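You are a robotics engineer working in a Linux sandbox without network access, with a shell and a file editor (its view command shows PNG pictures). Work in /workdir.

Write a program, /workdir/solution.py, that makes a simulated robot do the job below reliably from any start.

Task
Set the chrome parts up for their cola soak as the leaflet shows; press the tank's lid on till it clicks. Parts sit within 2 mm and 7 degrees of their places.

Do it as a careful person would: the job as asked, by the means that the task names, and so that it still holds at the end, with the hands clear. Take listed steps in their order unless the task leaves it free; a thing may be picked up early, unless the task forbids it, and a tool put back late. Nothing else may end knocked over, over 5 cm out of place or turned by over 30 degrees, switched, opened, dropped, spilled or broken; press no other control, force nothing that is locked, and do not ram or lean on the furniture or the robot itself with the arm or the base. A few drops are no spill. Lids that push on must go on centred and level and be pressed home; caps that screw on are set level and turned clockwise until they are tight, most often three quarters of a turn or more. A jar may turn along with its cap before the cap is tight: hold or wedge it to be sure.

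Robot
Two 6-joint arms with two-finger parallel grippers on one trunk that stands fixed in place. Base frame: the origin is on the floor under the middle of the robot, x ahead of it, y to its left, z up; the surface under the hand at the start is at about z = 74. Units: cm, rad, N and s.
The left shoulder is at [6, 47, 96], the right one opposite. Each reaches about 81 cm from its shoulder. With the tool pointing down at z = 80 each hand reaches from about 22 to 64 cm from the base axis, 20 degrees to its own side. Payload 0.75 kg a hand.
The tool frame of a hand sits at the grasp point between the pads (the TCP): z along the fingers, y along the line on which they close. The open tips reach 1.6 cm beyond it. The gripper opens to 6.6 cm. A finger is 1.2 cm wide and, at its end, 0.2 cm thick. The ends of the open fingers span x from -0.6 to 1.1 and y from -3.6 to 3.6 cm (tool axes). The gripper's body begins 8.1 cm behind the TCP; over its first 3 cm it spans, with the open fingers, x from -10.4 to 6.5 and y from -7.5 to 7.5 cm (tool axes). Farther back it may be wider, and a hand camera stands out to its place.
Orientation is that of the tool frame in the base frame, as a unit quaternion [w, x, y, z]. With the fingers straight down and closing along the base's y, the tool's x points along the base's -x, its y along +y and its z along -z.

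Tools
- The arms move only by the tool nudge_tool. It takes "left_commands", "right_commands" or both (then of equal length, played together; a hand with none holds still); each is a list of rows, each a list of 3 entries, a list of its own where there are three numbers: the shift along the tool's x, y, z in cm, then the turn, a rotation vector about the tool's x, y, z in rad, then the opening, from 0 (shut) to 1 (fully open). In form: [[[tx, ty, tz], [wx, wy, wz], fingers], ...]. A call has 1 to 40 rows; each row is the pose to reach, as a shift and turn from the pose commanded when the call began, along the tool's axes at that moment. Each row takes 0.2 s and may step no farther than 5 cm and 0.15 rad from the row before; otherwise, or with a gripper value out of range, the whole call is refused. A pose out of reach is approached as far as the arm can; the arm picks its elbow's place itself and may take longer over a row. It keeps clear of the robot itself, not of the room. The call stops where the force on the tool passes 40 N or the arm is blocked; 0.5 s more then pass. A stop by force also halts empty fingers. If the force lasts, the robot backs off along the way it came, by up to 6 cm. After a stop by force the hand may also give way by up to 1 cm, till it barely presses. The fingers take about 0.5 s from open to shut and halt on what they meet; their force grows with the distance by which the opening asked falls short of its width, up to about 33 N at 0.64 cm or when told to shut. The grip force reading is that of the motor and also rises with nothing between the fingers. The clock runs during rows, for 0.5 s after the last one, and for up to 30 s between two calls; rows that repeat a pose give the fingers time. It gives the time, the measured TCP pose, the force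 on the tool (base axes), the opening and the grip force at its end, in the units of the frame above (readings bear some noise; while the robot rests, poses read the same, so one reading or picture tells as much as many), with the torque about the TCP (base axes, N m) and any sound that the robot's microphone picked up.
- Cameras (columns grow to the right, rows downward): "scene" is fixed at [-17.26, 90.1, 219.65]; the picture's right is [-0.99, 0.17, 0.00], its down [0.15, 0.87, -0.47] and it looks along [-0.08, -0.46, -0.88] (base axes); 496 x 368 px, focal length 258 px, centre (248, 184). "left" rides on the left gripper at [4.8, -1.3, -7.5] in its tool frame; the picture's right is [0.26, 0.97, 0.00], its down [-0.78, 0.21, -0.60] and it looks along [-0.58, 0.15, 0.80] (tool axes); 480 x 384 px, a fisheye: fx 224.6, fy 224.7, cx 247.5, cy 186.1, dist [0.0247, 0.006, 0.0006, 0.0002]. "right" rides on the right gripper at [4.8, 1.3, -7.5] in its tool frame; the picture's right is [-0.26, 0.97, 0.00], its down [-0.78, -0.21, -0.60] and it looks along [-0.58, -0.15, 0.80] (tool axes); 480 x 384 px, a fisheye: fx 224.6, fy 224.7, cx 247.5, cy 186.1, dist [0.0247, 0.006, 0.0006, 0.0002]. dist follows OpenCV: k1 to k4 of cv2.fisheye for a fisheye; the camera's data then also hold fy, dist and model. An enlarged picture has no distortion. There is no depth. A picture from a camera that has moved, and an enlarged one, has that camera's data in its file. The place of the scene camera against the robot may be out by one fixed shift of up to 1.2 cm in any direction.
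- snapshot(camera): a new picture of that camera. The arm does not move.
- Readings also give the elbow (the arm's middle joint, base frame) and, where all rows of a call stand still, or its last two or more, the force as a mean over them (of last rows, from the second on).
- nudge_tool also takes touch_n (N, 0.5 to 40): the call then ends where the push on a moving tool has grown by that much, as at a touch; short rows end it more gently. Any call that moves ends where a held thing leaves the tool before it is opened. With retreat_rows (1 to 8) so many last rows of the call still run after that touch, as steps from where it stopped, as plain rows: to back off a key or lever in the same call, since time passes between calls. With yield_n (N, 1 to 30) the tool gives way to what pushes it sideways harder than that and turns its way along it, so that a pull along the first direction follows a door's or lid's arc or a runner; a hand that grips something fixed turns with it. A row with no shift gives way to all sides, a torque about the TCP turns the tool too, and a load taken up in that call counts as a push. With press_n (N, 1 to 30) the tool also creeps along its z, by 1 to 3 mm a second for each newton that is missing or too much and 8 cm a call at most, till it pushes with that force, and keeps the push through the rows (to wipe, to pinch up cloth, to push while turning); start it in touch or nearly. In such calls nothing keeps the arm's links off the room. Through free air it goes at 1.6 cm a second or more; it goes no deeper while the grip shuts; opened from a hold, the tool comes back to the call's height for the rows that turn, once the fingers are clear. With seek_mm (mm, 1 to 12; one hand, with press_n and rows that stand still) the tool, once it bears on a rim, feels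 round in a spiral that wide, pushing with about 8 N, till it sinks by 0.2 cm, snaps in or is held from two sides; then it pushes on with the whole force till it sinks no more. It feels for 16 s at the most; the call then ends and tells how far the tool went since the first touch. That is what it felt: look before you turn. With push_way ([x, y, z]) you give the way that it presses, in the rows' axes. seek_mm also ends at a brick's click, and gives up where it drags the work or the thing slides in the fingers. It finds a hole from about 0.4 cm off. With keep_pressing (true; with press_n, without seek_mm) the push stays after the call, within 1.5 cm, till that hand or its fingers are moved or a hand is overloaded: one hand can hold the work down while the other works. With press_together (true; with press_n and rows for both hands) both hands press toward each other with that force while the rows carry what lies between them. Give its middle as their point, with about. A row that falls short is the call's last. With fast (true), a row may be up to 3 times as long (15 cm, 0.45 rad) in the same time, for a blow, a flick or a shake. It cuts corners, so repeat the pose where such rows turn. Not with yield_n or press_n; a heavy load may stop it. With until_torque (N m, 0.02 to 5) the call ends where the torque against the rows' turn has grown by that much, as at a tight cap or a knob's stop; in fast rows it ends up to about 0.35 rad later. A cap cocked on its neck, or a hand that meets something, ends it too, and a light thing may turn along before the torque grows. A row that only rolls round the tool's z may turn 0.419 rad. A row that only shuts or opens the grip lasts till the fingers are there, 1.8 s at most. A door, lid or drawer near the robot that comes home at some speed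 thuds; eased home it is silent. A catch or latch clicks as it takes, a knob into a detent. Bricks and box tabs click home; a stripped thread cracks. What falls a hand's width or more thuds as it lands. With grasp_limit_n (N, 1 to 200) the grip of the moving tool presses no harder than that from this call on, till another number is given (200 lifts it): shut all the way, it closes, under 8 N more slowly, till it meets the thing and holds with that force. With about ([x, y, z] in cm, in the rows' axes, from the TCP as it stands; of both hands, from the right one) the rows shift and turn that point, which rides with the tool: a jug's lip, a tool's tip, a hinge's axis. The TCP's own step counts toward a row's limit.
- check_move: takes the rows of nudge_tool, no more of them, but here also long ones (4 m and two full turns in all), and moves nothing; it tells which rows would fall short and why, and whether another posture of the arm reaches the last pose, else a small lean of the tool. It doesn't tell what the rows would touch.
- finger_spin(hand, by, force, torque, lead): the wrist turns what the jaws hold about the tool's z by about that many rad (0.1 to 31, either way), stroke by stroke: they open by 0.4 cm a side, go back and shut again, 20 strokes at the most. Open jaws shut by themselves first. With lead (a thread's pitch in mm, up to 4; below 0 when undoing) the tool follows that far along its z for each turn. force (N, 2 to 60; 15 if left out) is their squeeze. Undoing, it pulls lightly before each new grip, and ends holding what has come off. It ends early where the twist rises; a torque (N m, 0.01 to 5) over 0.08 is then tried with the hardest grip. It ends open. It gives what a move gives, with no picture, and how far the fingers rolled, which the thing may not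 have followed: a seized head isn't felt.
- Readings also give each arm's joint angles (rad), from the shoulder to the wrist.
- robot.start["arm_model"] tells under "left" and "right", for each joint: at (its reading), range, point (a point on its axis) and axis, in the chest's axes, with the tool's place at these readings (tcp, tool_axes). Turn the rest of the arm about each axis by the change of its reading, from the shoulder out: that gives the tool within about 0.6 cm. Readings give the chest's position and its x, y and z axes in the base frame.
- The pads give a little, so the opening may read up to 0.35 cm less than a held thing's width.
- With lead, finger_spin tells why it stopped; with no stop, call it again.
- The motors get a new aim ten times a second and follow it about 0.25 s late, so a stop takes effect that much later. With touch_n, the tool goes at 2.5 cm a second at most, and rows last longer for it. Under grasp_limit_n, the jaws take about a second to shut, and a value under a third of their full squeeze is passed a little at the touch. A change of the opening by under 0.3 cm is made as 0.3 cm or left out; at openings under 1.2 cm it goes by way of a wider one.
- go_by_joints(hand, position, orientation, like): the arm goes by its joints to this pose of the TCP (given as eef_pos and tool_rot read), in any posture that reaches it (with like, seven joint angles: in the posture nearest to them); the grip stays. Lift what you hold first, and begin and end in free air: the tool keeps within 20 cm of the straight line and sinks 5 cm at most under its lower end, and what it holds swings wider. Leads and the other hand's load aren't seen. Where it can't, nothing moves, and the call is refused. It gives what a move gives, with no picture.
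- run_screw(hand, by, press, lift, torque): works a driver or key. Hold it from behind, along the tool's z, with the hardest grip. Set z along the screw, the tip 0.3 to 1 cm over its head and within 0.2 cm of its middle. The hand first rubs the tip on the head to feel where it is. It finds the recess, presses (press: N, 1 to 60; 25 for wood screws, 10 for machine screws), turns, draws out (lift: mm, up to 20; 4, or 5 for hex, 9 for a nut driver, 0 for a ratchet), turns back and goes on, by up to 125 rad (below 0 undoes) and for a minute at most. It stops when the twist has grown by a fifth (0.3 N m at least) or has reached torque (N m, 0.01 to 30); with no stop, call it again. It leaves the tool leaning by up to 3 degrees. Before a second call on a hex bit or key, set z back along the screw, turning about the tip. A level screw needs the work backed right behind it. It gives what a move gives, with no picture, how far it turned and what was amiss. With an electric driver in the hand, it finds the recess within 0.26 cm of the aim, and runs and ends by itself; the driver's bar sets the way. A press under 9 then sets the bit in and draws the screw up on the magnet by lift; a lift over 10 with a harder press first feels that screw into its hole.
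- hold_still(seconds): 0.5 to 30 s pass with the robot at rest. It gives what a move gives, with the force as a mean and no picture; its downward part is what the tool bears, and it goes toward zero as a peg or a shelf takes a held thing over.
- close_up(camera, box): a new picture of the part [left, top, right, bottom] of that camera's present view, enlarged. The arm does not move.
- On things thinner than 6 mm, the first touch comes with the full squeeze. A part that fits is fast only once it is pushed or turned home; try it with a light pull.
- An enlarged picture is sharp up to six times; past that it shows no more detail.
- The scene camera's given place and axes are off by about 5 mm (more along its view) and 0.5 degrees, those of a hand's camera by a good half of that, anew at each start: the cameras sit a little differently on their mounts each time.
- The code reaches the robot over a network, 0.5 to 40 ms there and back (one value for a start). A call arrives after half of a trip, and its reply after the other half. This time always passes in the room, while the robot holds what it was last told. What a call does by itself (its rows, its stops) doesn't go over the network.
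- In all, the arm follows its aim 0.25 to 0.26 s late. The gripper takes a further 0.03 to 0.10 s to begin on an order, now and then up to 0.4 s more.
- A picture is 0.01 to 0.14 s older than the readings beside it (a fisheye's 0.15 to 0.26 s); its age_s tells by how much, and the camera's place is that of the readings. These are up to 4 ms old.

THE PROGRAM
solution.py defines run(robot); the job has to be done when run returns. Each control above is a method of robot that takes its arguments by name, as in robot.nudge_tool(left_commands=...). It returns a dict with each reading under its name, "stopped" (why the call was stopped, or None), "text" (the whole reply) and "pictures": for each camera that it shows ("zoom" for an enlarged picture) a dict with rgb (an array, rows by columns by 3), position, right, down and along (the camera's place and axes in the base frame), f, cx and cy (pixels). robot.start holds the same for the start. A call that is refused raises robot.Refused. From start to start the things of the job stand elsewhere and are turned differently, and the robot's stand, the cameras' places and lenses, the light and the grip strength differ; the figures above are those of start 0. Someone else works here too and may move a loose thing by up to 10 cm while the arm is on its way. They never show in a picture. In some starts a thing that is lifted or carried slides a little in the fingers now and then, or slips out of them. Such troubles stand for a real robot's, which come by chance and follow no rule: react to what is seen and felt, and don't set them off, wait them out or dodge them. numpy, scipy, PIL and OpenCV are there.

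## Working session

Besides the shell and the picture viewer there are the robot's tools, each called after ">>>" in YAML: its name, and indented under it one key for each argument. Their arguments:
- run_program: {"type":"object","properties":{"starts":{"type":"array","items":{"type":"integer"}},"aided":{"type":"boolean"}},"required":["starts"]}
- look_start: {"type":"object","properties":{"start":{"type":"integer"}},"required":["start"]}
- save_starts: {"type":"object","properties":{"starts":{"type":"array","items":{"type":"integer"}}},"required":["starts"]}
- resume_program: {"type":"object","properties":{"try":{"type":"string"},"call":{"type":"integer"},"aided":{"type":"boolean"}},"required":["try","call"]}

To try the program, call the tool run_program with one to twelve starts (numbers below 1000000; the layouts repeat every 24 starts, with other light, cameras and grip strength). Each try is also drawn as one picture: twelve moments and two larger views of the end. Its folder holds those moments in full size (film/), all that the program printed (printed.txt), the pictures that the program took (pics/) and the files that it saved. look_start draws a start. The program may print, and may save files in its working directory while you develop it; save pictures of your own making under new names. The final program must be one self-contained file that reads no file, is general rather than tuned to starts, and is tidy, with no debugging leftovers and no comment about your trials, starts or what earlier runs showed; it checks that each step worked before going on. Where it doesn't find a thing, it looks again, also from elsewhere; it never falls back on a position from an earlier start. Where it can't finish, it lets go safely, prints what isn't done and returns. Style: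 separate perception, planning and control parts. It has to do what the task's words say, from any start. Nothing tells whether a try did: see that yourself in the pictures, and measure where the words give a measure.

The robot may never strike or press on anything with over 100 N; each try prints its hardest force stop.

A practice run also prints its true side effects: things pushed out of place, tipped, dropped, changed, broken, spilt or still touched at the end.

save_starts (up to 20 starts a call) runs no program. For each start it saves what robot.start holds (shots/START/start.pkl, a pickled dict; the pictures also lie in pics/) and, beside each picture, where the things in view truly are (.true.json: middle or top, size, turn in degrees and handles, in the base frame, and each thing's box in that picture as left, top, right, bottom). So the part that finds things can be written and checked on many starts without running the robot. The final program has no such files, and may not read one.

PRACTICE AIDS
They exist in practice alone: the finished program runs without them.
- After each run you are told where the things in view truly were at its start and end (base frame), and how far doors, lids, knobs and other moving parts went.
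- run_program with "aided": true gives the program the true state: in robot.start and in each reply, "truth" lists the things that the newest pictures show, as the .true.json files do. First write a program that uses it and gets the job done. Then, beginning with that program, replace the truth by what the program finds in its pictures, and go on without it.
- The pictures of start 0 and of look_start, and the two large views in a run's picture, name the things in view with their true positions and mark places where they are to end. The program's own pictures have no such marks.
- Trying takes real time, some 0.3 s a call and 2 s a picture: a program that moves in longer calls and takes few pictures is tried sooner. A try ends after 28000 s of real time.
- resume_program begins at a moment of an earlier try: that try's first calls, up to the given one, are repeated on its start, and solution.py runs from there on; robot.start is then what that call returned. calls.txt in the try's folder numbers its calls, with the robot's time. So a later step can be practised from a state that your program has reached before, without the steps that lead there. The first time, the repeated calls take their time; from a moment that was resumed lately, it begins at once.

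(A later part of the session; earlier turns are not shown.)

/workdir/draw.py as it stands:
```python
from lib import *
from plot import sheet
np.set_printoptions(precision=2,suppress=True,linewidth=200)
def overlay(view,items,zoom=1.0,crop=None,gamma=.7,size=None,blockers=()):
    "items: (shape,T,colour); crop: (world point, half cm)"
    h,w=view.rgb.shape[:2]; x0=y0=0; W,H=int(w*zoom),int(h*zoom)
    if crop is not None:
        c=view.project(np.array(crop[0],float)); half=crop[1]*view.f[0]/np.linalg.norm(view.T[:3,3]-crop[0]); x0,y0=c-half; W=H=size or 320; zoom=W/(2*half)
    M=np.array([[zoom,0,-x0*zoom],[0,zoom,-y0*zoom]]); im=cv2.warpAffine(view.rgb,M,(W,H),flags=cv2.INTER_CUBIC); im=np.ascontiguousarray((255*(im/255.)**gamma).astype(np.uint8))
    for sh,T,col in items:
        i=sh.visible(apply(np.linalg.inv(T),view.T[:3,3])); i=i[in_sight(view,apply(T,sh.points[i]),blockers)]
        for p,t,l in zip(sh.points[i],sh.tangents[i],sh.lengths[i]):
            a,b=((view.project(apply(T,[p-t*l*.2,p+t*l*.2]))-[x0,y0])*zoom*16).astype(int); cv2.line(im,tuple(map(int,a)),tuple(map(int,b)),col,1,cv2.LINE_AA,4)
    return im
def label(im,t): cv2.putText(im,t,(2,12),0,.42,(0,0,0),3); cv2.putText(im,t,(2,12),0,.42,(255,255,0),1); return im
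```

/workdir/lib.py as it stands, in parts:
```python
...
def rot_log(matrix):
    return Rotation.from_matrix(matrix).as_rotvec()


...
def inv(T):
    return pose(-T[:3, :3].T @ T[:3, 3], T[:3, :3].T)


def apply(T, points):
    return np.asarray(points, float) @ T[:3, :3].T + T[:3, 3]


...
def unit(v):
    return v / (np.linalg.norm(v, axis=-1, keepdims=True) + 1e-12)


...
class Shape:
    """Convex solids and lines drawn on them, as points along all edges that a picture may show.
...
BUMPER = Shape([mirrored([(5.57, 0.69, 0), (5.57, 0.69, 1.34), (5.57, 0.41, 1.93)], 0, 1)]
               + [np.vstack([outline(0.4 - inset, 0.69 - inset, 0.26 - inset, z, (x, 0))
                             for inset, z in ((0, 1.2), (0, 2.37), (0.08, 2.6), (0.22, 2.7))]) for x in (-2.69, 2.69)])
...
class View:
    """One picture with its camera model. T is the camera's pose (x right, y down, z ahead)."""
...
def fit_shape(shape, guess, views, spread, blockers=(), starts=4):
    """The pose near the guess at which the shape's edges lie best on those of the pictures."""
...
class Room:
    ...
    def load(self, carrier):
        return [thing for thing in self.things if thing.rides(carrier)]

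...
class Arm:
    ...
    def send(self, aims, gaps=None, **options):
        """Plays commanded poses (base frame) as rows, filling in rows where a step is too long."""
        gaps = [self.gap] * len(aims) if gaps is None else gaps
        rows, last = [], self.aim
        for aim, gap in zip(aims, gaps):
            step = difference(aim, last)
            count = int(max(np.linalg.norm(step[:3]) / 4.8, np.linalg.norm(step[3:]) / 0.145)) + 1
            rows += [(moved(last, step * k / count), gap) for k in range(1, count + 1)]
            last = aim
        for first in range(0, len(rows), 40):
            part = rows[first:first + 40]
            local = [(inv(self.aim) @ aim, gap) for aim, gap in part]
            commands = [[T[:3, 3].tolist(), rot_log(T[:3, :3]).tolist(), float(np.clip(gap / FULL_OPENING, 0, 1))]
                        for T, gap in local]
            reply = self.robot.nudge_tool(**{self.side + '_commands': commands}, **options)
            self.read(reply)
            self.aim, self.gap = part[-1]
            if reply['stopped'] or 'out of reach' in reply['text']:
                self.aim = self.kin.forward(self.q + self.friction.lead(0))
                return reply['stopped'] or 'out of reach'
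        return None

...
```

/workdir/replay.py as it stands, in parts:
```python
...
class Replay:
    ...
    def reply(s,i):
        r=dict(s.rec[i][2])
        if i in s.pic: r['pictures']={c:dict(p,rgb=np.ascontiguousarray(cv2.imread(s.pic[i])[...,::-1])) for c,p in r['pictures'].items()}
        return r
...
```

```bash
cd /workdir; d=runs/043_start138; n=$(grep -n "pick left bumper\|pick right bumper" $d/log.txt | head -1 | cut -d: -f1); sed -n "$((n-2)),$((n+75))p" $d/log.txt | cut -c1-260
```

```text
[393] STATE ack(0.16 -0.02 0.58 0/0) rim(4.69 0.01 0.39 180/0) rim(-4.72 0.02 0.39 -180/0) lle(0.04 3.54 0.66 0/0)
[393] CHECKPOINT
[393] pick left bumper 1.7 tilt 8
[397] anchor True (-0.5 -0.5 -0.0 mm; 0.0 0.1 -0.1 deg)
[398] fit bumper q0.52 seen 48 (0.7 0.2 0.4 mm; 0.6 -2.6 0.1 deg)
[398] fit bumper q0.51 seen 48 (0.7 0.2 0.4 mm; 0.6 -2.6 0.0 deg)
[400] settle 0 0.05 (0.4 0.3 -0.3 mm; 0.0 -0.1 0.2 deg)
[402] settle 2 0.06 (0.4 -0.3 -1.1 mm; 0.3 0.1 0.1 deg)
[404] settle 2 0.06 (-0.0 -0.6 -0.0 mm; 0.2 0.4 -0.1 deg)
[406] sunk 0.06 -0.1 -0.5 0.7 | 0.1 -0.6 0.6 p2.6 F4
[408] CHECKPOINT
[408] insert left bumper bumper 
[414] anchor True (0.3 0.4 0.9 mm; -0.2 -0.1 0.1 deg)
[415] fit bumper held q0.43 seen 35 (-0.8 0.3 -0.3 mm; 0.4 0.8 0.2 deg)
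[415] fit bumper held q0.43 seen 35 (-0.9 0.3 -0.6 mm; 0.4 0.7 0.2 deg)
[415] fit bumper held q0.44 seen 35 (-1.0 0.3 -0.4 mm; 0.4 1.3 0.1 deg)
[416] fit rack q0.60 seen 125 (-0.2 0.2 0.8 mm; 0.1 -0.5 -0.0 deg)
[416] settle 0 0.16 (1.0 -0.4 2.3 mm; -0.0 0.8 0.2 deg)
[420] settle 1 0.09 (0.4 -0.1 -0.8 mm; -0.3 0.9 0.1 deg)
[422] anchor True (-0.2 -0.3 -0.0 mm; -0.0 -0.1 -0.1 deg)
[423] fit bumper held q0.55 seen 35 (0.3 -0.1 0.7 mm; -0.1 -0.5 0.2 deg)
[423] fit bumper held q0.55 seen 35 (0.4 -0.1 1.2 mm; -0.1 -0.4 0.2 deg)
[423] fit bumper held q0.55 seen 35 (0.5 -0.1 1.2 mm; -0.1 -0.5 0.2 deg)
[423] fit rack q0.55 seen 102 (-0.2 -0.0 0.7 mm; 0.1 -0.5 -0.0 deg)
[427] settle 4 0.11 (-0.8 -0.0 0.7 mm; -0.7 0.7 -0.1 deg)
[433] sunk 0.59 1.0 -1.2 10.2 | -0.0 -0.0 8.2 p2.6 F1 | 0.3 -0.4 6.5 p0.6 F1 | 0.7 -0.9 6.2 | 0.2 -0.5 5.8 p2.6 F4 | 0.2 -0.3 5.9 p5.2 F5
[435] anchor True (-0.2 0.0 -0.1 mm; 0.0 0.0 0.0 deg)
[436] fit bumper held q0.45 seen 24 (-0.3 0.0 0.9 mm; 0.1 1.1 0.3 deg)
[436] fit bumper held q0.49 seen 26 (0.1 -0.0 1.8 mm; 0.1 0.9 0.3 deg)
[436] fit bumper held q0.55 seen 24 (-4.2 0.7 1.9 mm; 2.0 12.8 0.1 deg)
[436] fit rack q0.58 seen 97 (0.0 -0.0 0.7 mm; 0.2 -0.4 0.0 deg)
[436] height bumper 0.98 (-4.6 0.0 7.5 mm; 1.3 13.2 0.1 deg)
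[440] settle 4 0.12 (0.9 0.3 1.2 mm; -0.5 0.1 -0.4 deg)
[442] anchor True (0.3 -0.3 0.4 mm; -0.0 0.0 -0.0 deg)
[443] fit bumper held q0.43 seen 35 (0.4 -0.2 -0.2 mm; -0.4 -0.1 0.2 deg)
[443] fit bumper held q0.43 seen 35 (0.4 -0.2 -0.2 mm; -0.3 -0.1 0.2 deg)
[443] fit bumper held q0.46 seen 35 (0.6 -0.1 2.3 mm; -0.6 -2.6 0.2 deg)
[443] fit rack q0.47 seen 98 (0.3 0.0 0.5 mm; 0.1 -0.3 0.2 deg)
[444] settle 1 0.19 (1.4 0.1 2.5 mm; -0.9 0.1 -0.6 deg)
[447] sunk 1.16 1.5 0.1 12.2 | 1.3 0.3 11.9 p2.6 F4 | 1.8 0.5 11.6 p5.2 F6
[449] anchor True (0.0 -0.1 -0.1 mm; -0.0 0.0 -0.0 deg)
[450] fit bumper held q0.49 seen 35 (-0.0 -0.1 0.3 mm; -0.2 -0.2 0.2 deg)
[450] fit bumper held q0.49 seen 35 (-0.0 -0.2 0.6 mm; -0.3 -0.1 0.2 deg)
[450] fit bumper held q0.58 seen 35 (3.8 -0.8 0.9 mm; -2.6 -13.7 0.1 deg)
[450] fit rack q0.60 seen 77 (-0.1 0.1 0.6 mm; 0.0 -0.4 -0.2 deg)
[450] height bumper 1.45 (6.1 -0.6 12.5 mm; -2.5 -14.0 -0.3 deg)
[453] settle 3 0.06 (0.5 0.3 -0.4 mm; 0.0 -0.4 -0.1 deg)
[455] anchor True (-0.1 0.3 0.4 mm; -0.1 -0.1 0.1 deg)
[456] fit bumper held q0.48 seen 35 (0.1 -0.1 0.2 mm; 0.1 1.0 0.2 deg)
[456] fit bumper held q0.49 seen 35 (0.2 -0.1 0.3 mm; 0.1 1.0 0.2 deg)
[456] fit bumper held q0.55 seen 35 (-3.5 0.7 1.9 mm; 2.2 13.2 0.1 deg)
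[456] fit rack q0.47 seen 94 (-0.2 -0.1 0.5 mm; 0.0 -0.5 -0.1 deg)
[460] settle 4 0.11 (0.0 -1.0 0.2 mm; -0.3 0.6 0.0 deg)
[463] sunk 0.85 0.1 -0.6 8.6 | 0.2 -0.6 8.5 | 0.2 -0.6 8.5 p2.6 F6
[465] anchor True (-0.2 -0.1 -0.1 mm; -0.0 -0.1 -0.0 deg)
[466] fit bumper held q0.53 seen 36 (-0.1 0.0 0.2 mm; 0.1 0.6 0.1 deg)
[466] fit bumper held q0.53 seen 36 (-0.1 0.0 0.3 mm; 0.1 0.7 0.1 deg)
[466] fit bumper held q0.54 seen 36 (-0.1 0.0 0.5 mm; 0.2 1.0 0.1 deg)
[466] fit rack q0.53 seen 90 (0.0 0.0 0.6 mm; 0.2 -0.6 0.0 deg)
[466] height bumper 0.89 (0.3 -0.8 8.5 mm; -0.1 1.2 -0.1 deg)
[470] settle 4 0.07 (-0.3 -0.3 -0.5 mm; -0.7 0.2 -0.1 deg)
[472] anchor True (0.2 0.2 -0.1 mm; 0.1 0.1 -0.0 deg)
[473] fit bumper held q0.51 seen 36 (0.1 -0.1 -0.5 mm; -0.2 -0.1 0.1 deg)
[473] fit bumper held q0.51 seen 36 (0.1 -0.1 -0.4 mm; -0.2 -0.2 0.1 deg)
[473] fit bumper held q0.48 seen 36 (0.1 -0.2 -0.3 mm; -0.6 -0.6 0.0 deg)
[473] fit rack q0.57 seen 100 (-0.1 0.1 0.7 mm; 0.2 -0.6 -0.0 deg)
[477] settle 4 0.11 (-0.4 0.9 -0.6 mm; -0.7 0.1 -0.2 deg)
[480] sunk 0.73 0.3 0.1 7.5 | 0.4 0.1 7.3 | 0.4 0.0 7.3 p2.6 F5
[482] anchor True (-0.1 -0.1 -0.0 mm; -0.0 0.0 -0.0 deg)
[483] fit bumper held q0.55 seen 32 (0.0 0.0 0.4 mm; 0.0 -0.1 0.2 deg)
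[483] fit bumper held q0.55 seen 32 (0.1 0.0 0.6 mm; 0.1 -0.0 0.2 deg)
[483] fit bumper held q0.54 seen 31 (0.0 0.0 0.5 mm; 0.0 -0.0 0.2 deg)
[483] fit rack q0.58 seen 101 (0.1 -0.1 0.6 mm; 0.2 -0.7 0.0 deg)
[483] height bumper 0.86 (-0.6 -0.4 7.9 mm; -0.7 -0.1 0.2 deg)
[487] settle 4 0.10 (0.1 -0.7 1.5 mm; -0.5 0.2 0.0 deg)
[489] anchor True (0.1 -0.0 0.2 mm; -0.0 -0.0 0.0 deg)
[490] fit bumper held q0.56 seen 36 (-0.0 -0.0 -0.6 mm; -0.0 0.1 0.1 deg)
[490] fit bumper held q0.57 seen 35 (-0.1 -0.0 -0.9 mm; -0.0 -0.0 0.2 deg)
```

```bash
cd /workdir; cat q46.py; python3 q46.py 043_start138:415 043_start138:423 043_start138:436 043_start138:443 043_start138:450 043_start138:456 043_start138:466; cat src/35_fit.py
```

```text
# crops of logged fits: q46.py RUN:call ...
import sys,re,cv2,numpy as np,pickle
ims=[]
from replay import *
for a in sys.argv[1:]:
    d,n=a.split(':'); d='runs/'+d; R=Replay(d); F=[f for f in pickle.load(open(d+'/fits.pkl','rb')) if f['n']==int(n)]
    f=F[-1]; i=max(k for k in R.pic if k<f['n'] and (R.rec[k][0]=='close_up')==f['zoom']); pic=list(R.reply(i)['pictures'].values())[0]; v=View(pic,f['cam'])
    kind=[k for k in KINDS if k.name==f['name'].replace(' held','')][0]
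    im=overlay(v,[(kind.shape,f['T'],(255,0,255)),(kind.shape,f['guess'],(0,255,255))],crop=(apply(f['T'],kind.body.middle),kind.body.radius+2.5),size=400); label(im,a[4:]+' '+f['name']+' %.2f'%f['q']); ims.append(im)
ims+=[0*ims[0]]*(-len(ims)%3); cv2.imwrite('v/a.jpg',np.vstack([np.hstack(ims[i:i+3]) for i in range(0,len(ims),3)])[...,::-1])


# ======================================================================================
# Perception: fitting a shape to the edges in pictures
# ======================================================================================

def edge_features(view):
    """Brightness and two colour differences on a log scale, slightly blurred."""
    if view.features is None:
        r, g, b = np.moveaxis(np.log(view.rgb.astype(np.float32) + 14), 2, 0)
        view.features = cv2.GaussianBlur(np.dstack([(r + g + b) * 0.3, r - g, (b - g) * 0.7]), (0, 0), 0.8)
    return view.features


def sample(image, uv):
    uv = uv.astype(np.float32)
    flat = uv.reshape(len(uv), -1, 2)
    values = cv2.remap(image, flat[..., 0], flat[..., 1], cv2.INTER_LINEAR, borderMode=cv2.BORDER_REPLICATE)
    return values.reshape(uv.shape[:-1] + image.shape[2:])


def in_sight(view, points, blockers=()):
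    """Which world points are in the picture and behind neither the fingers nor the blockers."""
    local = apply(inv(view.T), points)
    uv = view.pixels(local)
    seen = ((uv > 3) & (uv < np.array(view.rgb.shape[1::-1]) - 4)).all(1) & (unit(local)[:, 2] > 0.5)
    for shape, T, margin in view.blockers + list(blockers):
        back = inv(T)
        seen[seen] = ~shape.hides(apply(back, points[seen]), apply(back, view.T[:3, 3]), margin)
    return seen


class Edges:
    """The picture edges that lie near a shape's visible edge points, as distances in cm across them."""

    PEAKS = 5

    def __init__(self, shape, T, views, spread, blockers):
        parts = [self._gather(shape, T, view, spread, blockers) for view in views]
        parts = [part for part in parts if part is not None]
        if not parts:
            raise Trouble('out of sight')
        self.J, self.offsets, self.strengths, self.lengths, self.grain, self.index = map(np.concatenate, zip(*parts))
        self.weights = self.lengths / 1.5

    def _gather(self, shape, T, view, spread, blockers):
        index = shape.visible(apply(inv(T), view.T[:3, 3]))
        index = index[in_sight(view, apply(T, shape.points[index]), blockers)]
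        if len(index) < 5:
            return None
        points, tangents = apply(T, shape.points[index]), shape.tangents[index] @ T[:3, :3].T
        across = np.cross(tangents, unit(points - view.T[:3, 3]))
        shortening = np.linalg.norm(across, axis=1)
        across = unit(across)
        J = np.hstack([across, np.cross(points - T[:3, 3], across)])
        uv = view.project(points)
        along = unit(view.project(points + 0.01 * tangents) - uv)
        normal = along[:, ::-1] * [1, -1]
        scale = ((view.project(points + 0.01 * across) - uv) * normal).sum(1) / 0.01
        normal, scale = normal * np.sign(scale)[:, None], abs(scale) + 1e-3
        reach = 2.8 * np.sqrt(((J @ spread) ** 2).sum(1)) * scale + 0.1 * scale + 2.5
        steps = np.arange(-np.ceil(min(reach.max(), 70)) - 2, np.ceil(min(reach.max(), 70)) + 2.1, 0.5)
        sideways = np.array([-1, 0, 1])[:, None] * np.clip(0.1 * scale, 1.2, 4)[:, None, None]
        spots = uv[:, None, None] + steps[:, None, None] * normal[:, None, None] + (sideways * along[:, None])[:, None]
        strips = sample(edge_features(view), spots)
        profile = strips.mean(2)
        rise = np.linalg.norm(profile[:, 4:] - profile[:, :-4], axis=2)
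        slant = np.linalg.norm(strips[:, 2:-2, 2] - strips[:, 2:-2, 0], axis=2)
        before, here, after = rise[:, :-2], rise[:, 1:-1], rise[:, 2:]
        where = steps[3:-3] + 0.25 * (before - after) / np.minimum(before - 2 * here + after, -1e-6)
        clean = np.maximum(here - 0.4 * slant[:, 1:-1], 0) * sample(view.heed, spots[:, 3:-3, 1])
        peak = (here > before) & (here >= after) & (abs(steps[3:-3]) < reach[:, None])
        strength = peak * clean ** 2 / (clean ** 2 + shape.contrast ** 2)
        best = np.argsort(-strength * np.exp(-(steps[3:-3] / reach[:, None]) ** 2), 1)[:, :self.PEAKS]
        return (J, np.take_along_axis(where, best, 1) / scale[:, None], np.take_along_axis(strength, best, 1),
                shape.lengths[index] * shortening, np.hypot(0.025, 0.45 / scale), index)

    def support(self, steps, blur):
        """For each step of the pose: how well each picture edge lies on its edge point."""
        miss = self.offsets - (steps @ self.J.T)[..., None]
        return self.strengths * np.exp(-0.5 * miss ** 2 / (self.grain ** 2 + blur ** 2)[:, None])

    def score(self, steps, blur):
        return self.support(steps, blur).max(-1) @ self.weights

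    def climb(self, z, spread, pull, blurs):
        """Improves a step, spread @ z, against a unit normal prior on z about pull."""
        A = self.J @ spread
        for blur in blurs:
            share = self.support(spread @ z, blur)
            share /= share.sum(1, keepdims=True) + 0.25
            weight = self.weights / (self.grain ** 2 + blur ** 2)
            info = A.T @ (A * (weight * share.sum(1))[:, None]) + np.eye(len(z))
            z = np.linalg.solve(info, A.T @ (weight * (share * self.offsets).sum(1)) + pull)
        return z, info


def spread_of(R, shifts, turns, about=(0, 0, 0)):
    """A pose's uncertainty as columns of steps: along and about the axes R, turning about an offset point."""
    S = np.kron(np.eye(2), R) * np.r_[np.broadcast_to(shifts, 3), np.broadcast_to(turns, 3) * DEG]
    S[:3] -= np.cross(S[3:].T, about).T
    return S


class Fit:
    """A fitted pose, the share of its visible edges that the pictures confirm, and its uncertainty."""

    def __init__(self, T, quality, seen, spread):
        self.T, self.quality, self.seen, self.spread = T, quality, seen, spread


def fit_shape(shape, guess, views, spread, blockers=(), starts=4):
    """The pose near the guess at which the shape's edges lie best on those of the pictures."""
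    rng = np.random.default_rng(0)
    edges = Edges(shape, guess, views, spread, blockers)
    size = np.sqrt(((edges.J @ spread) ** 2).sum(1).mean())
    tries = np.vstack([np.zeros(6), rng.normal(size=(400, 6)) * rng.uniform(0.5, 1.4, (400, 1))])
    scores = np.concatenate([edges.score(part @ spread.T, 0.25 * size) for part in np.array_split(tries, 8)])
    blurs = size * np.array([0.3, 0.25, 0.2, 0.15, 0.12, 0.09, 0.06, 0.04])
    climbed = [edges.climb(z, spread, np.zeros(6), blurs)[0] for z in tries[np.r_[0, np.argsort(-scores)[:4 * starts]]]]
    climbed.sort(key=lambda z: 0.25 * z @ z - edges.score(spread @ z, 0.02))
    distinct = []
    for z in climbed:
        if len(distinct) < starts and all(abs(edges.J @ spread @ (z - other)).max() > 0.08 for other in distinct):
            distinct.append(z)
    results = []
    for z in distinct:
        for blurs in ((0.08, 0.06, 0.05, 0.04, 0.03), (0.03, 0.02, 0.01, 0, 0)):
            edges = Edges(shape, moved(guess, spread @ z), views, spread * 0.02 / size, blockers)
            change, info = edges.climb(np.zeros(6), spread, -z, blurs)
            z = z + change
        quality = edges.score(spread @ change, 0.02) / edges.weights.sum()
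        fit = Fit(moved(guess, spread @ z), quality, edges.lengths.sum(), spread @ np.linalg.cholesky(np.linalg.inv(info)))
        results.append((quality - 0.25 * z @ z / max(edges.weights.sum(), 8), fit))
    return max(results, key=lambda result: result[0])[1]
```

View /workdir/v/a.jpg

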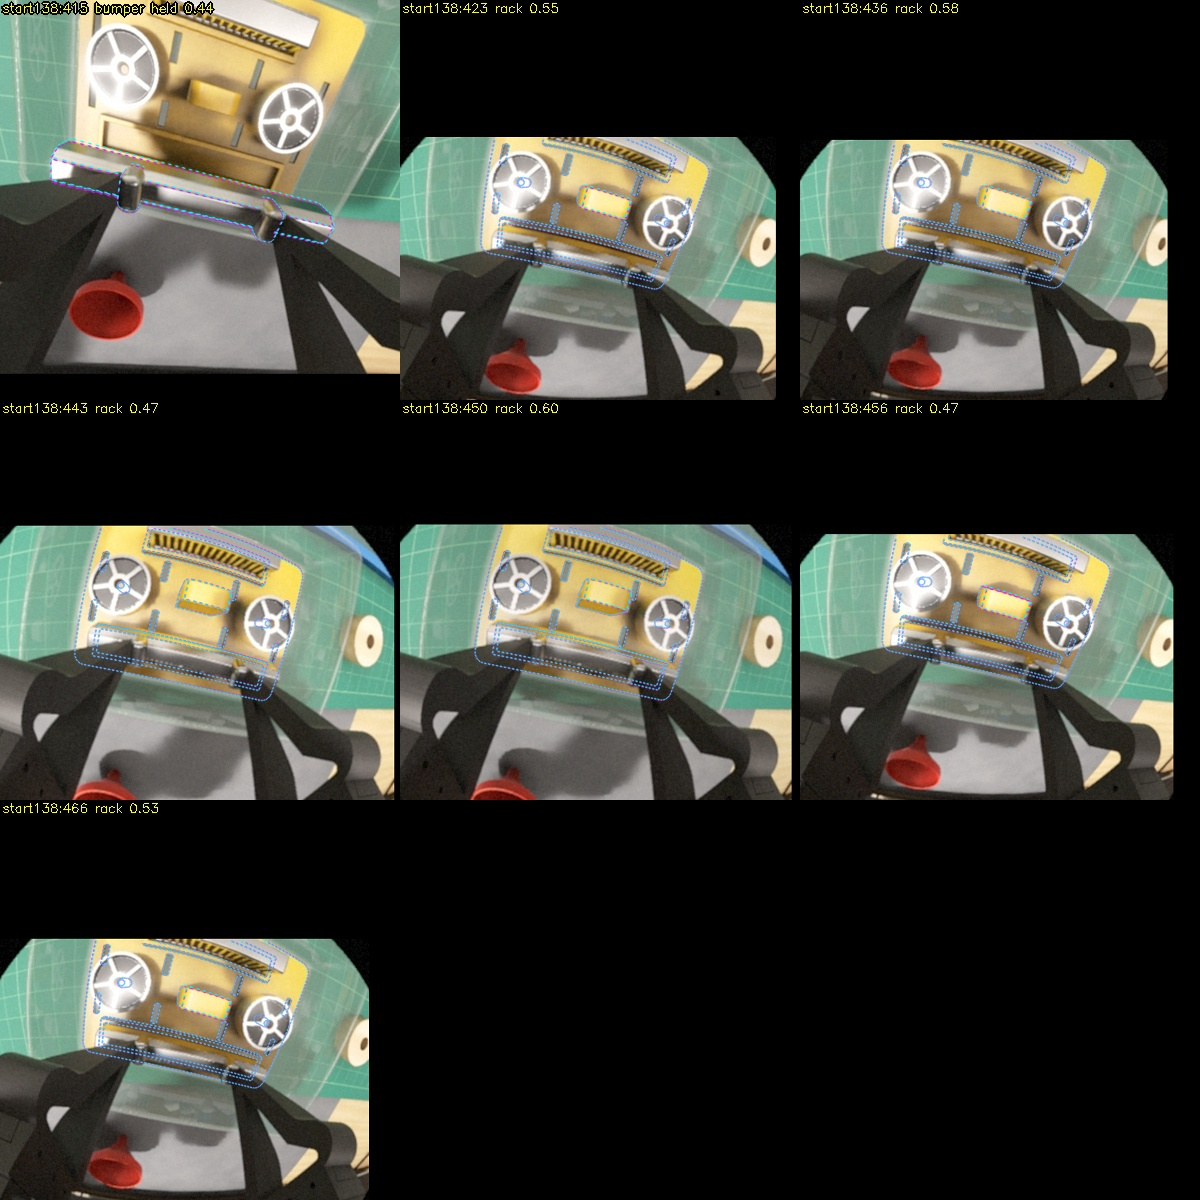

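```bash
cd /workdir; cat > q54.py <<'E'
# held-bumper fits: q54.py RUN call ...
import sys,re,cv2,numpy as np,pickle
from replay import *
ims=[]
d='runs/'+sys.argv[1]; R=Replay(d); FF=pickle.load(open(d+'/fits.pkl','rb'))
for n in sys.argv[2:]:
    F=[f for f in FF if f['n']==int(n) and f['name']=='bumper held']
    row=[]
    for f in (F[0],F[-1]):
        i=max(k for k in R.pic if k<f['n'] and (R.rec[k][0]=='close_up')==f['zoom']); pic=list(R.reply(i)['pictures'].values())[0]; v=View(pic,f['cam'])
        kind=bumper_kind
        im=overlay(v,[(kind.shape,f['T'],(255,0,255))],crop=(apply(f['T'],kind.body.middle),kind.body.radius+.5),size=800)[220:580].copy(); label(im,n+' %.2f'%f['q']); row.append(im)
    ims.append(np.hstack(row))
cv2.imwrite('v/a.jpg',np.vstack(ims)[...,::-1])
E
python3 q54.py 043_start138 423 436 443 450
```

```text
(no output)
```

View /workdir/v/a.jpg

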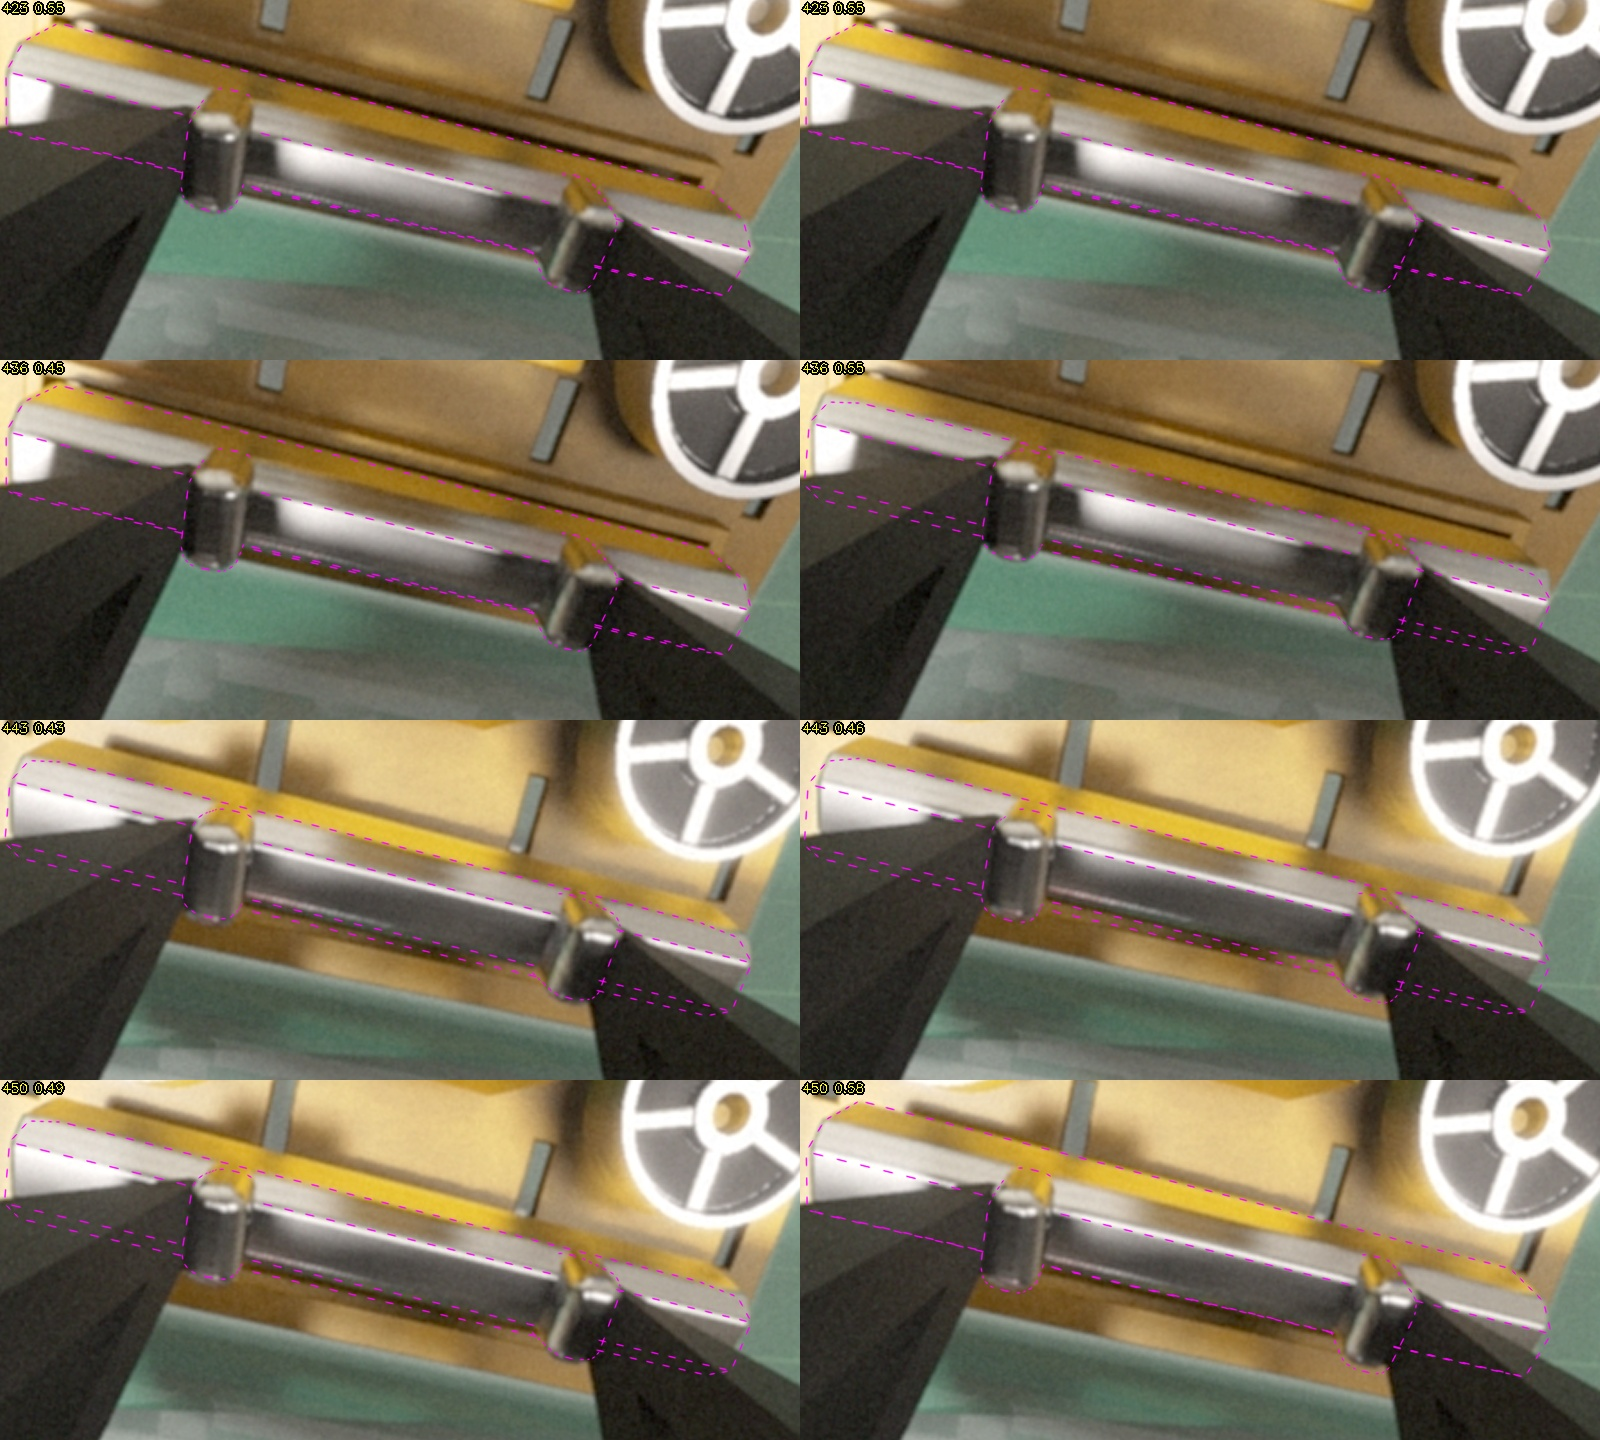

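```bash
cd /workdir; sed -n 1,108p src/20_shapes.py; cat replay.py
```

```text
# ======================================================================================
# The shapes of the things. Each frame has its origin under the middle and x along the length.
# ======================================================================================

BOARD_Z = 74.6
TABLE_Z = 74.0
BOARD_WIDTH = 72.0
GRID_PITCH, HEAVY_PITCH = 2.0, 10.0
FULL_OPENING = 6.6


def outline(half_x, half_y, radius, z, at=(0, 0)):
    """The corners of a level rectangle with rounded corners."""
    steps = 0 if radius == 0 else 3 if radius < 0.55 else 5 if radius < 1.2 else 8
    corners = []
    for k, (sx, sy) in enumerate(((1, 1), (-1, 1), (-1, -1), (1, -1))):
        for a in (k + np.linspace(0, 1, steps + 1)) * np.pi / 2:
            corners.append([at[0] + sx * (half_x - radius) + radius * np.cos(a),
                            at[1] + sy * (half_y - radius) + radius * np.sin(a), z])
    return np.array(corners)


def circle(radius, z, at=(0, 0)):
    return outline(radius, radius, radius, z, at)


def block(half_x, half_y, radius, low, high, at=(0, 0)):
    return np.vstack([outline(half_x, half_y, radius, z, at) for z in (low, high)])


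def turned(*profile, at=(0, 0)):
    return np.vstack([circle(radius, z, at) for radius, z in profile])


def mirrored(points, *axes):
    points = np.array(points, float)
    for axis in axes:
        points = np.vstack([points, points * np.where(np.arange(3) == axis, -1, 1)])
    return points


class Shape:
    """Convex solids and lines drawn on them, as points along all edges that a picture may show.

    Each line is a closed loop of points with the normal of the face that it lies on, or None."""

    def __init__(self, solids, lines=(), spacing=0.3, contrast=0.15):
        self.solids, self.contrast = solids, contrast
        self.planes, edges, faces, rng = [], [], [np.zeros((0, 7))], np.random.default_rng(0)
        for corners in solids:
            hull = ConvexHull(corners)
            normals = hull.equations[:, :3]
            self.planes.append(np.unique(hull.equations.round(5), axis=0))
            a, b, c = corners[hull.simplices.T]
            areas = np.linalg.norm(np.cross(b - a, c - a), axis=1)
            facets = rng.choice(len(areas), 150, p=areas / areas.sum())
            mixes = rng.dirichlet((2, 2, 2), (150, 1))
            faces.append(np.c_[(mixes @ corners[hull.simplices[facets]])[:, 0], normals[facets], [hull.area] * 150])
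            for a, neighbours in enumerate(hull.neighbors):
                for k, b in enumerate(neighbours):
                    if a < b and normals[a] @ normals[b] < 0.9999:
                        ends = corners[np.delete(hull.simplices[a], k)]
                        edges.append((*ends, normals[a], normals[b], normals[a] @ normals[b] < 0.8))
        for loop, normal in lines:
            sides = (UP, -UP) if normal is None else (normal, normal)
            edges += [(a, b, *sides, True) for a, b in zip(loop, np.roll(loop, -1, 0))][:1 if len(loop) == 2 else None]
        rows = []
        for a, b, first, second, sharp in edges:
            length = np.linalg.norm(b - a)
            count = max(1, round(length / spacing))
            rows += [np.r_[a + (b - a) * (k + 0.5) / count, unit(b - a), first, second, sharp, length / count]
                     for k in range(count) if length > 1e-3]
        rows = np.array(rows)
        self.points, self.tangents, self.first, self.second = np.split(rows[:, :12], 4, 1)
        self.sharp, self.lengths = rows[:, 12] > 0, rows[:, 13]
        self.face_points, self.face_normals, self.face_areas = np.split(np.vstack(faces), [3, 6], 1)
        self.corners = np.vstack(list(solids) + [loop for loop, _ in lines])
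        self.probes = np.vstack([self.points] + [corners.mean(0) for corners in solids])
        self.middle = (self.corners.max(0) + self.corners.min(0)) / 2
        self.radius = np.linalg.norm(self.corners - self.middle, axis=1).max()

    def hides(self, points, eye, margin=-0.03):
        """Which points lie behind the solids as seen from the eye, all in the shape's frame."""
        hidden = np.zeros(len(points), bool)
        for planes in self.planes:
            start = points @ planes[:, :3].T + planes[:, 3] - margin
            slope = (eye - points) @ planes[:, :3].T
            t = -start / np.where(abs(slope) < 1e-9, 1e-9, slope)
            hidden |= np.where(slope < -1e-9, t, 0).max(1) < np.where(slope < -1e-9, 1, t).min(1).clip(None, 1)
        return hidden

    def distance(self, points):
        """A lower bound of each point's distance from the solids; below zero inside them."""
        return np.min([(points @ planes[:, :3].T + planes[:, 3]).max(1) for planes in self.planes], 0)

    def visible(self, eye):
        """Indices of the points on creases and silhouettes that the eye sees."""
        first, second = (((eye - self.points) * normal).sum(1) > 0 for normal in (self.first, self.second))
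        index = np.nonzero((first != second) | (first & self.sharp))[0]
        return index[~self.hides(self.points[index], eye)]


PLATE_TOP, SLOT_TOP, PEG_TOP = 0.4, 1.03, 1.8
SLOT_DEPTH, SPOUT = SLOT_TOP - PLATE_TOP, 1.8
TANK_FLOOR, TANK_TOP, LID_SEAT, NECK_TOP = 0.5, 6.2, 5.4, 2.8
PEGS = [(-4.7, 0), (4.7, 0)]
from draw import *
import pickle,glob,re,time,lib
from layouts import things
class End(Exception): pass
Arm.heard=""
class Replay:
    class Refused(Exception): pass
    def __init__(s,d):
        s.d=d; D=pickle.load(open(d+'/rec.pkl','rb')); s.rec=D['rec']; s.start=D['start']; s.i=0
        s.files=sorted(glob.glob(d+'/pics/*.png')); s.files=[f for f in s.files if not f.split('/')[-1].startswith('000')]
        s.off=0; s.files.sort(key=lambda f:int(f.split('/')[-1].split('_')[0])); s.pic={}; k=0
        for i,(n,_,r) in enumerate(s.rec):
            if r and r.get('pictures'): s.pic[i]=s.files[k] if k<len(s.files) else None; k+=1
    def reply(s,i):
        r=dict(s.rec[i][2])
        if i in s.pic: r['pictures']={c:dict(p,rgb=np.ascontiguousarray(cv2.imread(s.pic[i])[...,::-1])) for c,p in r['pictures'].items()}
        return r
    def __getattr__(s,n):
        def f(**k):
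            while s.i<len(s.rec) and s.rec[s.i][0]!=n: s.i+=1
            if s.i>=len(s.rec): raise End
            s.i+=1
            if s.rec[s.i-1][2] is None: raise s.Refused()
            return s.reply(s.i-1)
        return f
def first_survey(d):
    R=Replay(d); arms=[Arm(R,x) for x in('left','right')]; shots={a:[] for a in arms}; seen=[]
    for i,(n,k,r) in enumerate(R.rec):
        if n=='snapshot':
            a=arms[k['camera']=='right']
            if len(seen)==14 or (seen and seen[-1]=='right' and a.side=='left'): break
            a.read(R.rec[i-1][2]); shots[a].append(Shot(R.reply(i)['pictures'][a.side],a.q,a.opening)); seen.append(a.side)
    origin,views=calibrate(arms,shots); B=Board(views,origin); [B.mute(v) for v in views]
    tr=[t for t in things(int(re.search(r'start(\d+)',d)[1])%24) if 'size' in t]; yc=[t for t in tr if t['name'].endswith('tank')][0]['centre'][1]
    return arms,B,views,tr,wrap(origin-[39.8,yc],10)
def load_ck(d,n):
    "the job at a checkpoint, with a Replay as its robot"
    R=Replay(d); names=dict(vars(lib),robot=R)
    class U(pickle.Unpickler):
        def persistent_load(s,k): return names[k] if isinstance(k,str) else names[k[0]][k[1]]
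    _,_,job=U(open(f'{d}/ck{n}.pkl','rb')).load(); R.i=n; return job,R
def fmt(d): return '(%.1f %.1f %.1f mm; %.1f %.1f %.1f deg)'%tuple(np.asarray(d)*np.r_[10,10,10,57.3,57.3,57.3])
def views_of(job,R,a,b):
    "yields (call,arm,view) for each snapshot"
    for i in range(a,b):
        n,k,r=R.rec[i]
        if r and 'left_joint angles' in r and n not in('snapshot','close_up'):
            for x in job.arms: x.read(r)
        if n=='snapshot':
            arm=job.arms[k['camera']=='right']; shot=Shot(R.reply(i)['pictures'][arm.side],arm.q,arm.opening); c=arm.cal.camera(arm.q); ok=anchor(arm.cal,shot,job.room.board.origin); v=shot.view(arm.cal); job.room.board.mute(v); v.ok=ok; v.fix=difference(v.T,c); yield i+1,arm,v
```

```bash
cd /workdir; cat > q55.py <<'E'
# held bumper: shape variants, offline
import sys,re,cv2,numpy as np,pickle,glob
from replay import *
sol=BUMPER.solids
def crease(z,y): return [(np.array([(-5.57,s*y,z),(5.57,s*y,z)]),unit(np.array([0,s,.2]))) for s in(1,-1)]
V={'A':BUMPER,'B':Shape(sol,crease(1.34,.69))}
out=[]
for d in sorted(glob.glob('runs/04[123]*'))[int(sys.argv[1])::2]:
    R=Replay(d); FF=[f for f in pickle.load(open(d+'/fits.pkl','rb')) if f['name']=='bumper held']
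    ns=sorted({f['n'] for f in FF}); ref=None; last=-99
    for n in ns:
        F=[f for f in FF if f['n']==n]; f=F[0]
        i=max(k for k in R.pic if k<n and (R.rec[k][0]=='close_up')==f['zoom']); pic=list(R.reply(i)['pictures'].values())[0]; v=View(pic,f['cam'])
        if any(r[0]=='nudge_tool' and False for r in R.rec): pass
        loc=inv(f['cam'])@f['guess']
        if ref is None or n-last>14: ref=loc; seq=n
        last=n
        g=f['cam']@ref; bl=[(getattr(lib,s),T,m) for s,T,m in f['blockers']]
        row=dict(d=d[5:],n=n,seq=seq)
        for k,sh in V.items():
            try: fits=[fit_shape(sh,g,[v],x['spread'],bl) for x in F]
            except Trouble: continue
            row[k]=[(x.quality,np.r_[(inv(g)@x.T)[:3,3],rot_log((inv(g)@x.T)[:3,:3])]) for x in fits]
        out.append(row)
pickle.dump(out,open(f'v/q55_{sys.argv[1]}.pkl','wb'))
E
time (python3 q55.py 0 & python3 q55.py 1; wait)
cat > q56.py <<'E'
import pickle,numpy as np,itertools
O=sum([pickle.load(open(f'v/q55_{k}.pkl','rb')) for k in(0,1)],[])
keys=[k for k in O[0] if k not in('d','n','seq')]
for key,rows in itertools.groupby(sorted(O,key=lambda r:(r['d'],r['n'])),lambda r:(r['d'],r['seq'])):
    rows=list(rows); s=key[0][:3]+key[0][9:]
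    for k in keys:
        b=[max(enumerate(r[k]),key=lambda e:e[1][0]*.93**e[0])[1] for r in rows if k in r]
        s+=' |%s '%k+' '.join('%.0f/%.1f'%(x[1][3]*57.3,x[1][1]*10) for x in b[:7])+' q%.2f'%np.mean([x[0] for x in b])
    print(s)
E
python3 q56.py
```

```text
041108 |A 0/-0.1 q0.68 |B 0/-0.1 q0.71
041109 |A 2/0.8 q0.25 |B 3/0.8 q0.31
041109 |A -1/0.0 -1/0.3 q0.55 |B -1/-0.1 -1/0.2 q0.58
041109 |A -4/-1.2 q0.55 |B -1/-0.3 q0.53
041113 |A -0/0.4 0/0.4 1/0.5 q0.62 |B 0/0.4 1/0.3 -1/-0.3 q0.60
041114 |A -2/-1.0 -0/-0.6 -1/-0.5 -1/-0.6 -1/-0.5 -1/-0.6 -1/-0.7 q0.45 |B -2/-0.9 -1/-0.4 -1/-0.4 -1/-0.6 -1/-0.5 -1/-0.6 -1/-0.6 q0.46
041117 |A 1/0.3 q0.54 |B 1/0.1 q0.49
041117 |A 6/0.2 -0/1.7 1/2.1 q0.54 |B 0/1.8 -0/1.7 -0/1.6 q0.56
041118 |A -1/-0.4 q0.34 |B -1/-0.4 q0.33
041118 |A -1/-0.6 1/-0.1 -4/-1.7 q0.48 |B -1/-0.6 1/-0.1 -1/-0.7 q0.51
041119 |A -1/-0.0 -0/0.2 0/0.6 q0.53 |B -0/-0.1 1/0.4 0/-0.1 q0.53
041120 |A 0/0.1 q0.56 |B 0/-0.0 q0.56
041120 |A -1/-1.5 -1/-1.5 0/-0.8 -1/-1.6 0/-0.8 q0.54 |B -1/-1.6 -1/-1.7 -1/-1.5 -1/-1.7 -1/-2.0 q0.54
041121 |A 1/-0.9 q0.63 |B 0/-0.7 q0.59
041121 |A 0/0.3 0/0.5 -1/0.2 q0.54 |B 0/0.4 0/0.5 -1/0.1 q0.60
041122 |A -1/-0.2 q0.33 |B -1/-0.1 q0.32
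041122 |A -1/-0.6 -0/-0.5 -5/-1.9 q0.55 |B -1/-0.6 -0/-0.5 -1/-0.7 q0.57
041123 |A 0/0.2 q0.47 |B 0/0.1 q0.45
041123 |A -2/-0.7 -1/-0.4 -1/-0.2 q0.59 |B -1/-0.8 -1/-0.4 -1/-0.7 q0.61
041124 |A -1/-0.6 -0/-0.2 -0/-0.3 q0.59 |B -1/-0.6 0/-0.2 -1/-0.5 q0.62
042125 |A -0/0.1 q0.48 |B -0/0.1 q0.48
042125 |A -1/-0.3 -0/-0.0 q0.66 |B -1/-0.3 -0/-0.0 q0.67
042125 |A -0/-0.1 q0.53 |B -0/-0.3 q0.61
042126 |A 1/0.3 q0.45 |B 1/0.2 q0.47
042126 |A -0/0.0 1/0.4 -0/-0.3 q0.51 |B 0/0.0 1/0.4 -0/-0.2 q0.53
042127 |A -0/0.1 q0.33 |B -0/0.1 q0.34
042127 |A -1/-0.1 -0/0.0 0/0.2 -0/0.0 -0/0.1 q0.52 |B -1/-0.1 -0/-0.0 -0/-0.2 0/-0.0 -1/-0.4 q0.57
042128 |A 1/-0.6 q0.52 |B 2/-0.6 q0.48
042128 |A -2/-1.5 -1/-1.2 -1/-1.1 -1/-1.2 -5/-2.6 q0.55 |B -1/-1.5 -1/-1.3 -1/-1.3 -1/-1.3 -1/-1.2 q0.57
042130 |A -2/-0.2 q0.43 |B -2/-0.2 q0.47
042130 |A -2/-1.6 -0/-1.2 -3/-2.2 q0.46 |B -1/-1.6 -0/-1.2 -1/-1.4 q0.51
042131 |A -0/0.4 q0.45 |B -0/0.5 q0.43
042131 |A -1/-0.6 -1/-0.1 -0/0.0 -1/-0.2 -1/-0.0 q0.61 |B -1/-0.7 -1/-0.1 -1/-0.3 -1/-0.4 -1/-0.8 q0.62
042132 |A 2/2.6 q0.48 |B 2/2.6 q0.53
042132 |A -0/-0.5 0/-0.4 -2/-1.3 q0.50 |B -1/-0.4 0/-0.3 -1/0.2 q0.50
042133 |A 1/0.3 q0.44 |B 1/0.3 q0.45
042133 |A -1/-0.2 -1/-0.2 -0/0.0 q0.62 |B -1/-0.3 -1/-0.3 -5/-1.7 q0.66
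042134 |A -1/-0.4 q0.33 |B -0/-0.4 q0.33
042134 |A -2/-0.4 -1/-0.1 q0.55 |B -2/-0.4 -1/-0.1 q0.56
042134 |A 0/-0.3 q0.54 |B -0/-0.5 q0.59
042135 |A 1/0.4 q0.48 |B 1/0.4 q0.48
042135 |A -2/-1.2 -2/-1.3 1/-0.2 q0.55 |B -2/-1.4 -1/-1.3 -11/-4.1 q0.53
042136 |A -1/0.1 -1/0.1 q0.62 |B -0/0.0 0/0.0 q0.56
042136 |A 1/0.2 q0.54 |B -9/-2.2 q0.65
043129 |A 0/-1.1 0/0.1 q0.29 |B 0/-0.2 0/0.2 q0.23
043129 |A 0/0.4 -1/-0.1 q0.38 |B -0/0.5 -1/-0.1 q0.43
043129 |A -2/-1.3 -1/-1.2 -0/-0.7 q0.50 |B -2/-1.3 -1/-1.2 -1/-1.0 q0.55
043137 |A 1/0.4 q0.59 |B 1/0.3 q0.54
043137 |A -0/0.3 1/0.5 -1/0.1 -0/0.3 -1/-0.2 q0.56 |B -0/0.3 1/0.5 -1/0.0 0/0.3 -1/-0.1 q0.61
043138 |A -1/-0.8 -0/-0.5 -13/-4.8 0/-0.6 1/-0.6 -0/-0.5 -1/-0.3 q0.52 |B -1/-1.0 -0/-0.5 -1/-0.3 -1/-0.6 -1/-0.4 -0/-0.5 -1/-0.2 q0.54
043138 |A -0/-0.1 q0.45 |B -0/-0.2 q0.50
043138 |A -1/-0.9 -1/-0.7 -0/-0.6 q0.54 |B -1/-1.0 -0/-0.8 -1/-0.9 q0.56
043139 |A -1/-1.4 0/-1.3 0/-1.1 q0.51 |B -0/-1.5 1/-1.3 -1/-1.8 q0.49
043139 |A -14/-4.2 q0.62 |B -14/-4.0 q0.62
043139 |A -2/-0.8 -1/-0.5 q0.56 |B -1/-0.9 -0/-0.5 q0.56
043139 |A -0/-0.1 q0.42 |B -1/-0.7 q0.51
043140 |A -0/-0.3 q0.46 |B -1/-0.2 q0.43
043140 |A -0/0.2 0/0.2 -1/-0.3 q0.56 |B 0/0.2 0/0.2 -1/-0.1 q0.59
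043141 |A 0/0.2 q0.50 |B 0/0.2 q0.47
043141 |A -2/-2.5 -2/-2.3 -0/-1.5 q0.61 |B -2/-2.5 -1/-2.4 -1/-2.3 q0.55
043142 |A 0/0.4 q0.42 |B 0/0.3 q0.40
043142 |A -1/-0.6 -0/0.1 -5/-1.1 q0.52 |B -1/-0.6 -0/0.1 -1/-0.3 q0.54
043143 |A -1/0.3 -0/0.6 0/0.9 -1/0.3 -0/0.1 q0.55 |B -0/0.2 1/0.6 0/0.3 0/0.3 -0/0.0 q0.55
043144 |A 1/0.6 q0.49 |B 1/0.4 q0.45
043144 |A -1/-0.3 -2/-0.4 -0/0.3 -2/-0.5 q0.58 |B -1/-0.5 -0/-0.3 0/-0.2 0/-0.3 q0.51
043144 |A 0/0.1 q0.47 |B -0/-0.6 q0.54
043145 |A -1/0.1 q0.45 |B -1/0.1 q0.43
043145 |A -2/0.1 -1/0.5 -0/0.5 q0.53 |B -2/0.1 -0/0.4 -0/0.5 q0.58
043146 |A -1/-0.2 q0.37 |B -1/-0.1 q0.34
043146 |A -1/-0.6 -0/-0.4 -0/-0.4 q0.52 |B -1/-0.6 -0/-0.4 -1/-0.6 q0.58
043153 |A 0/-0.2 0/0.2 q0.29 |B 0/-0.2 0/0.2 q0.23
043153 |A -1/-0.7 -1/-1.2 q0.45 |B -0/-0.6 -1/-1.1 q0.51
043153 |A 1/-1.2 -1/-2.1 -0/-1.7 q0.51 |B -2/-2.8 0/-1.5 -1/-1.9 q0.47
real	0m19.133s
user	0m35.923s
sys	0m0.616s
```

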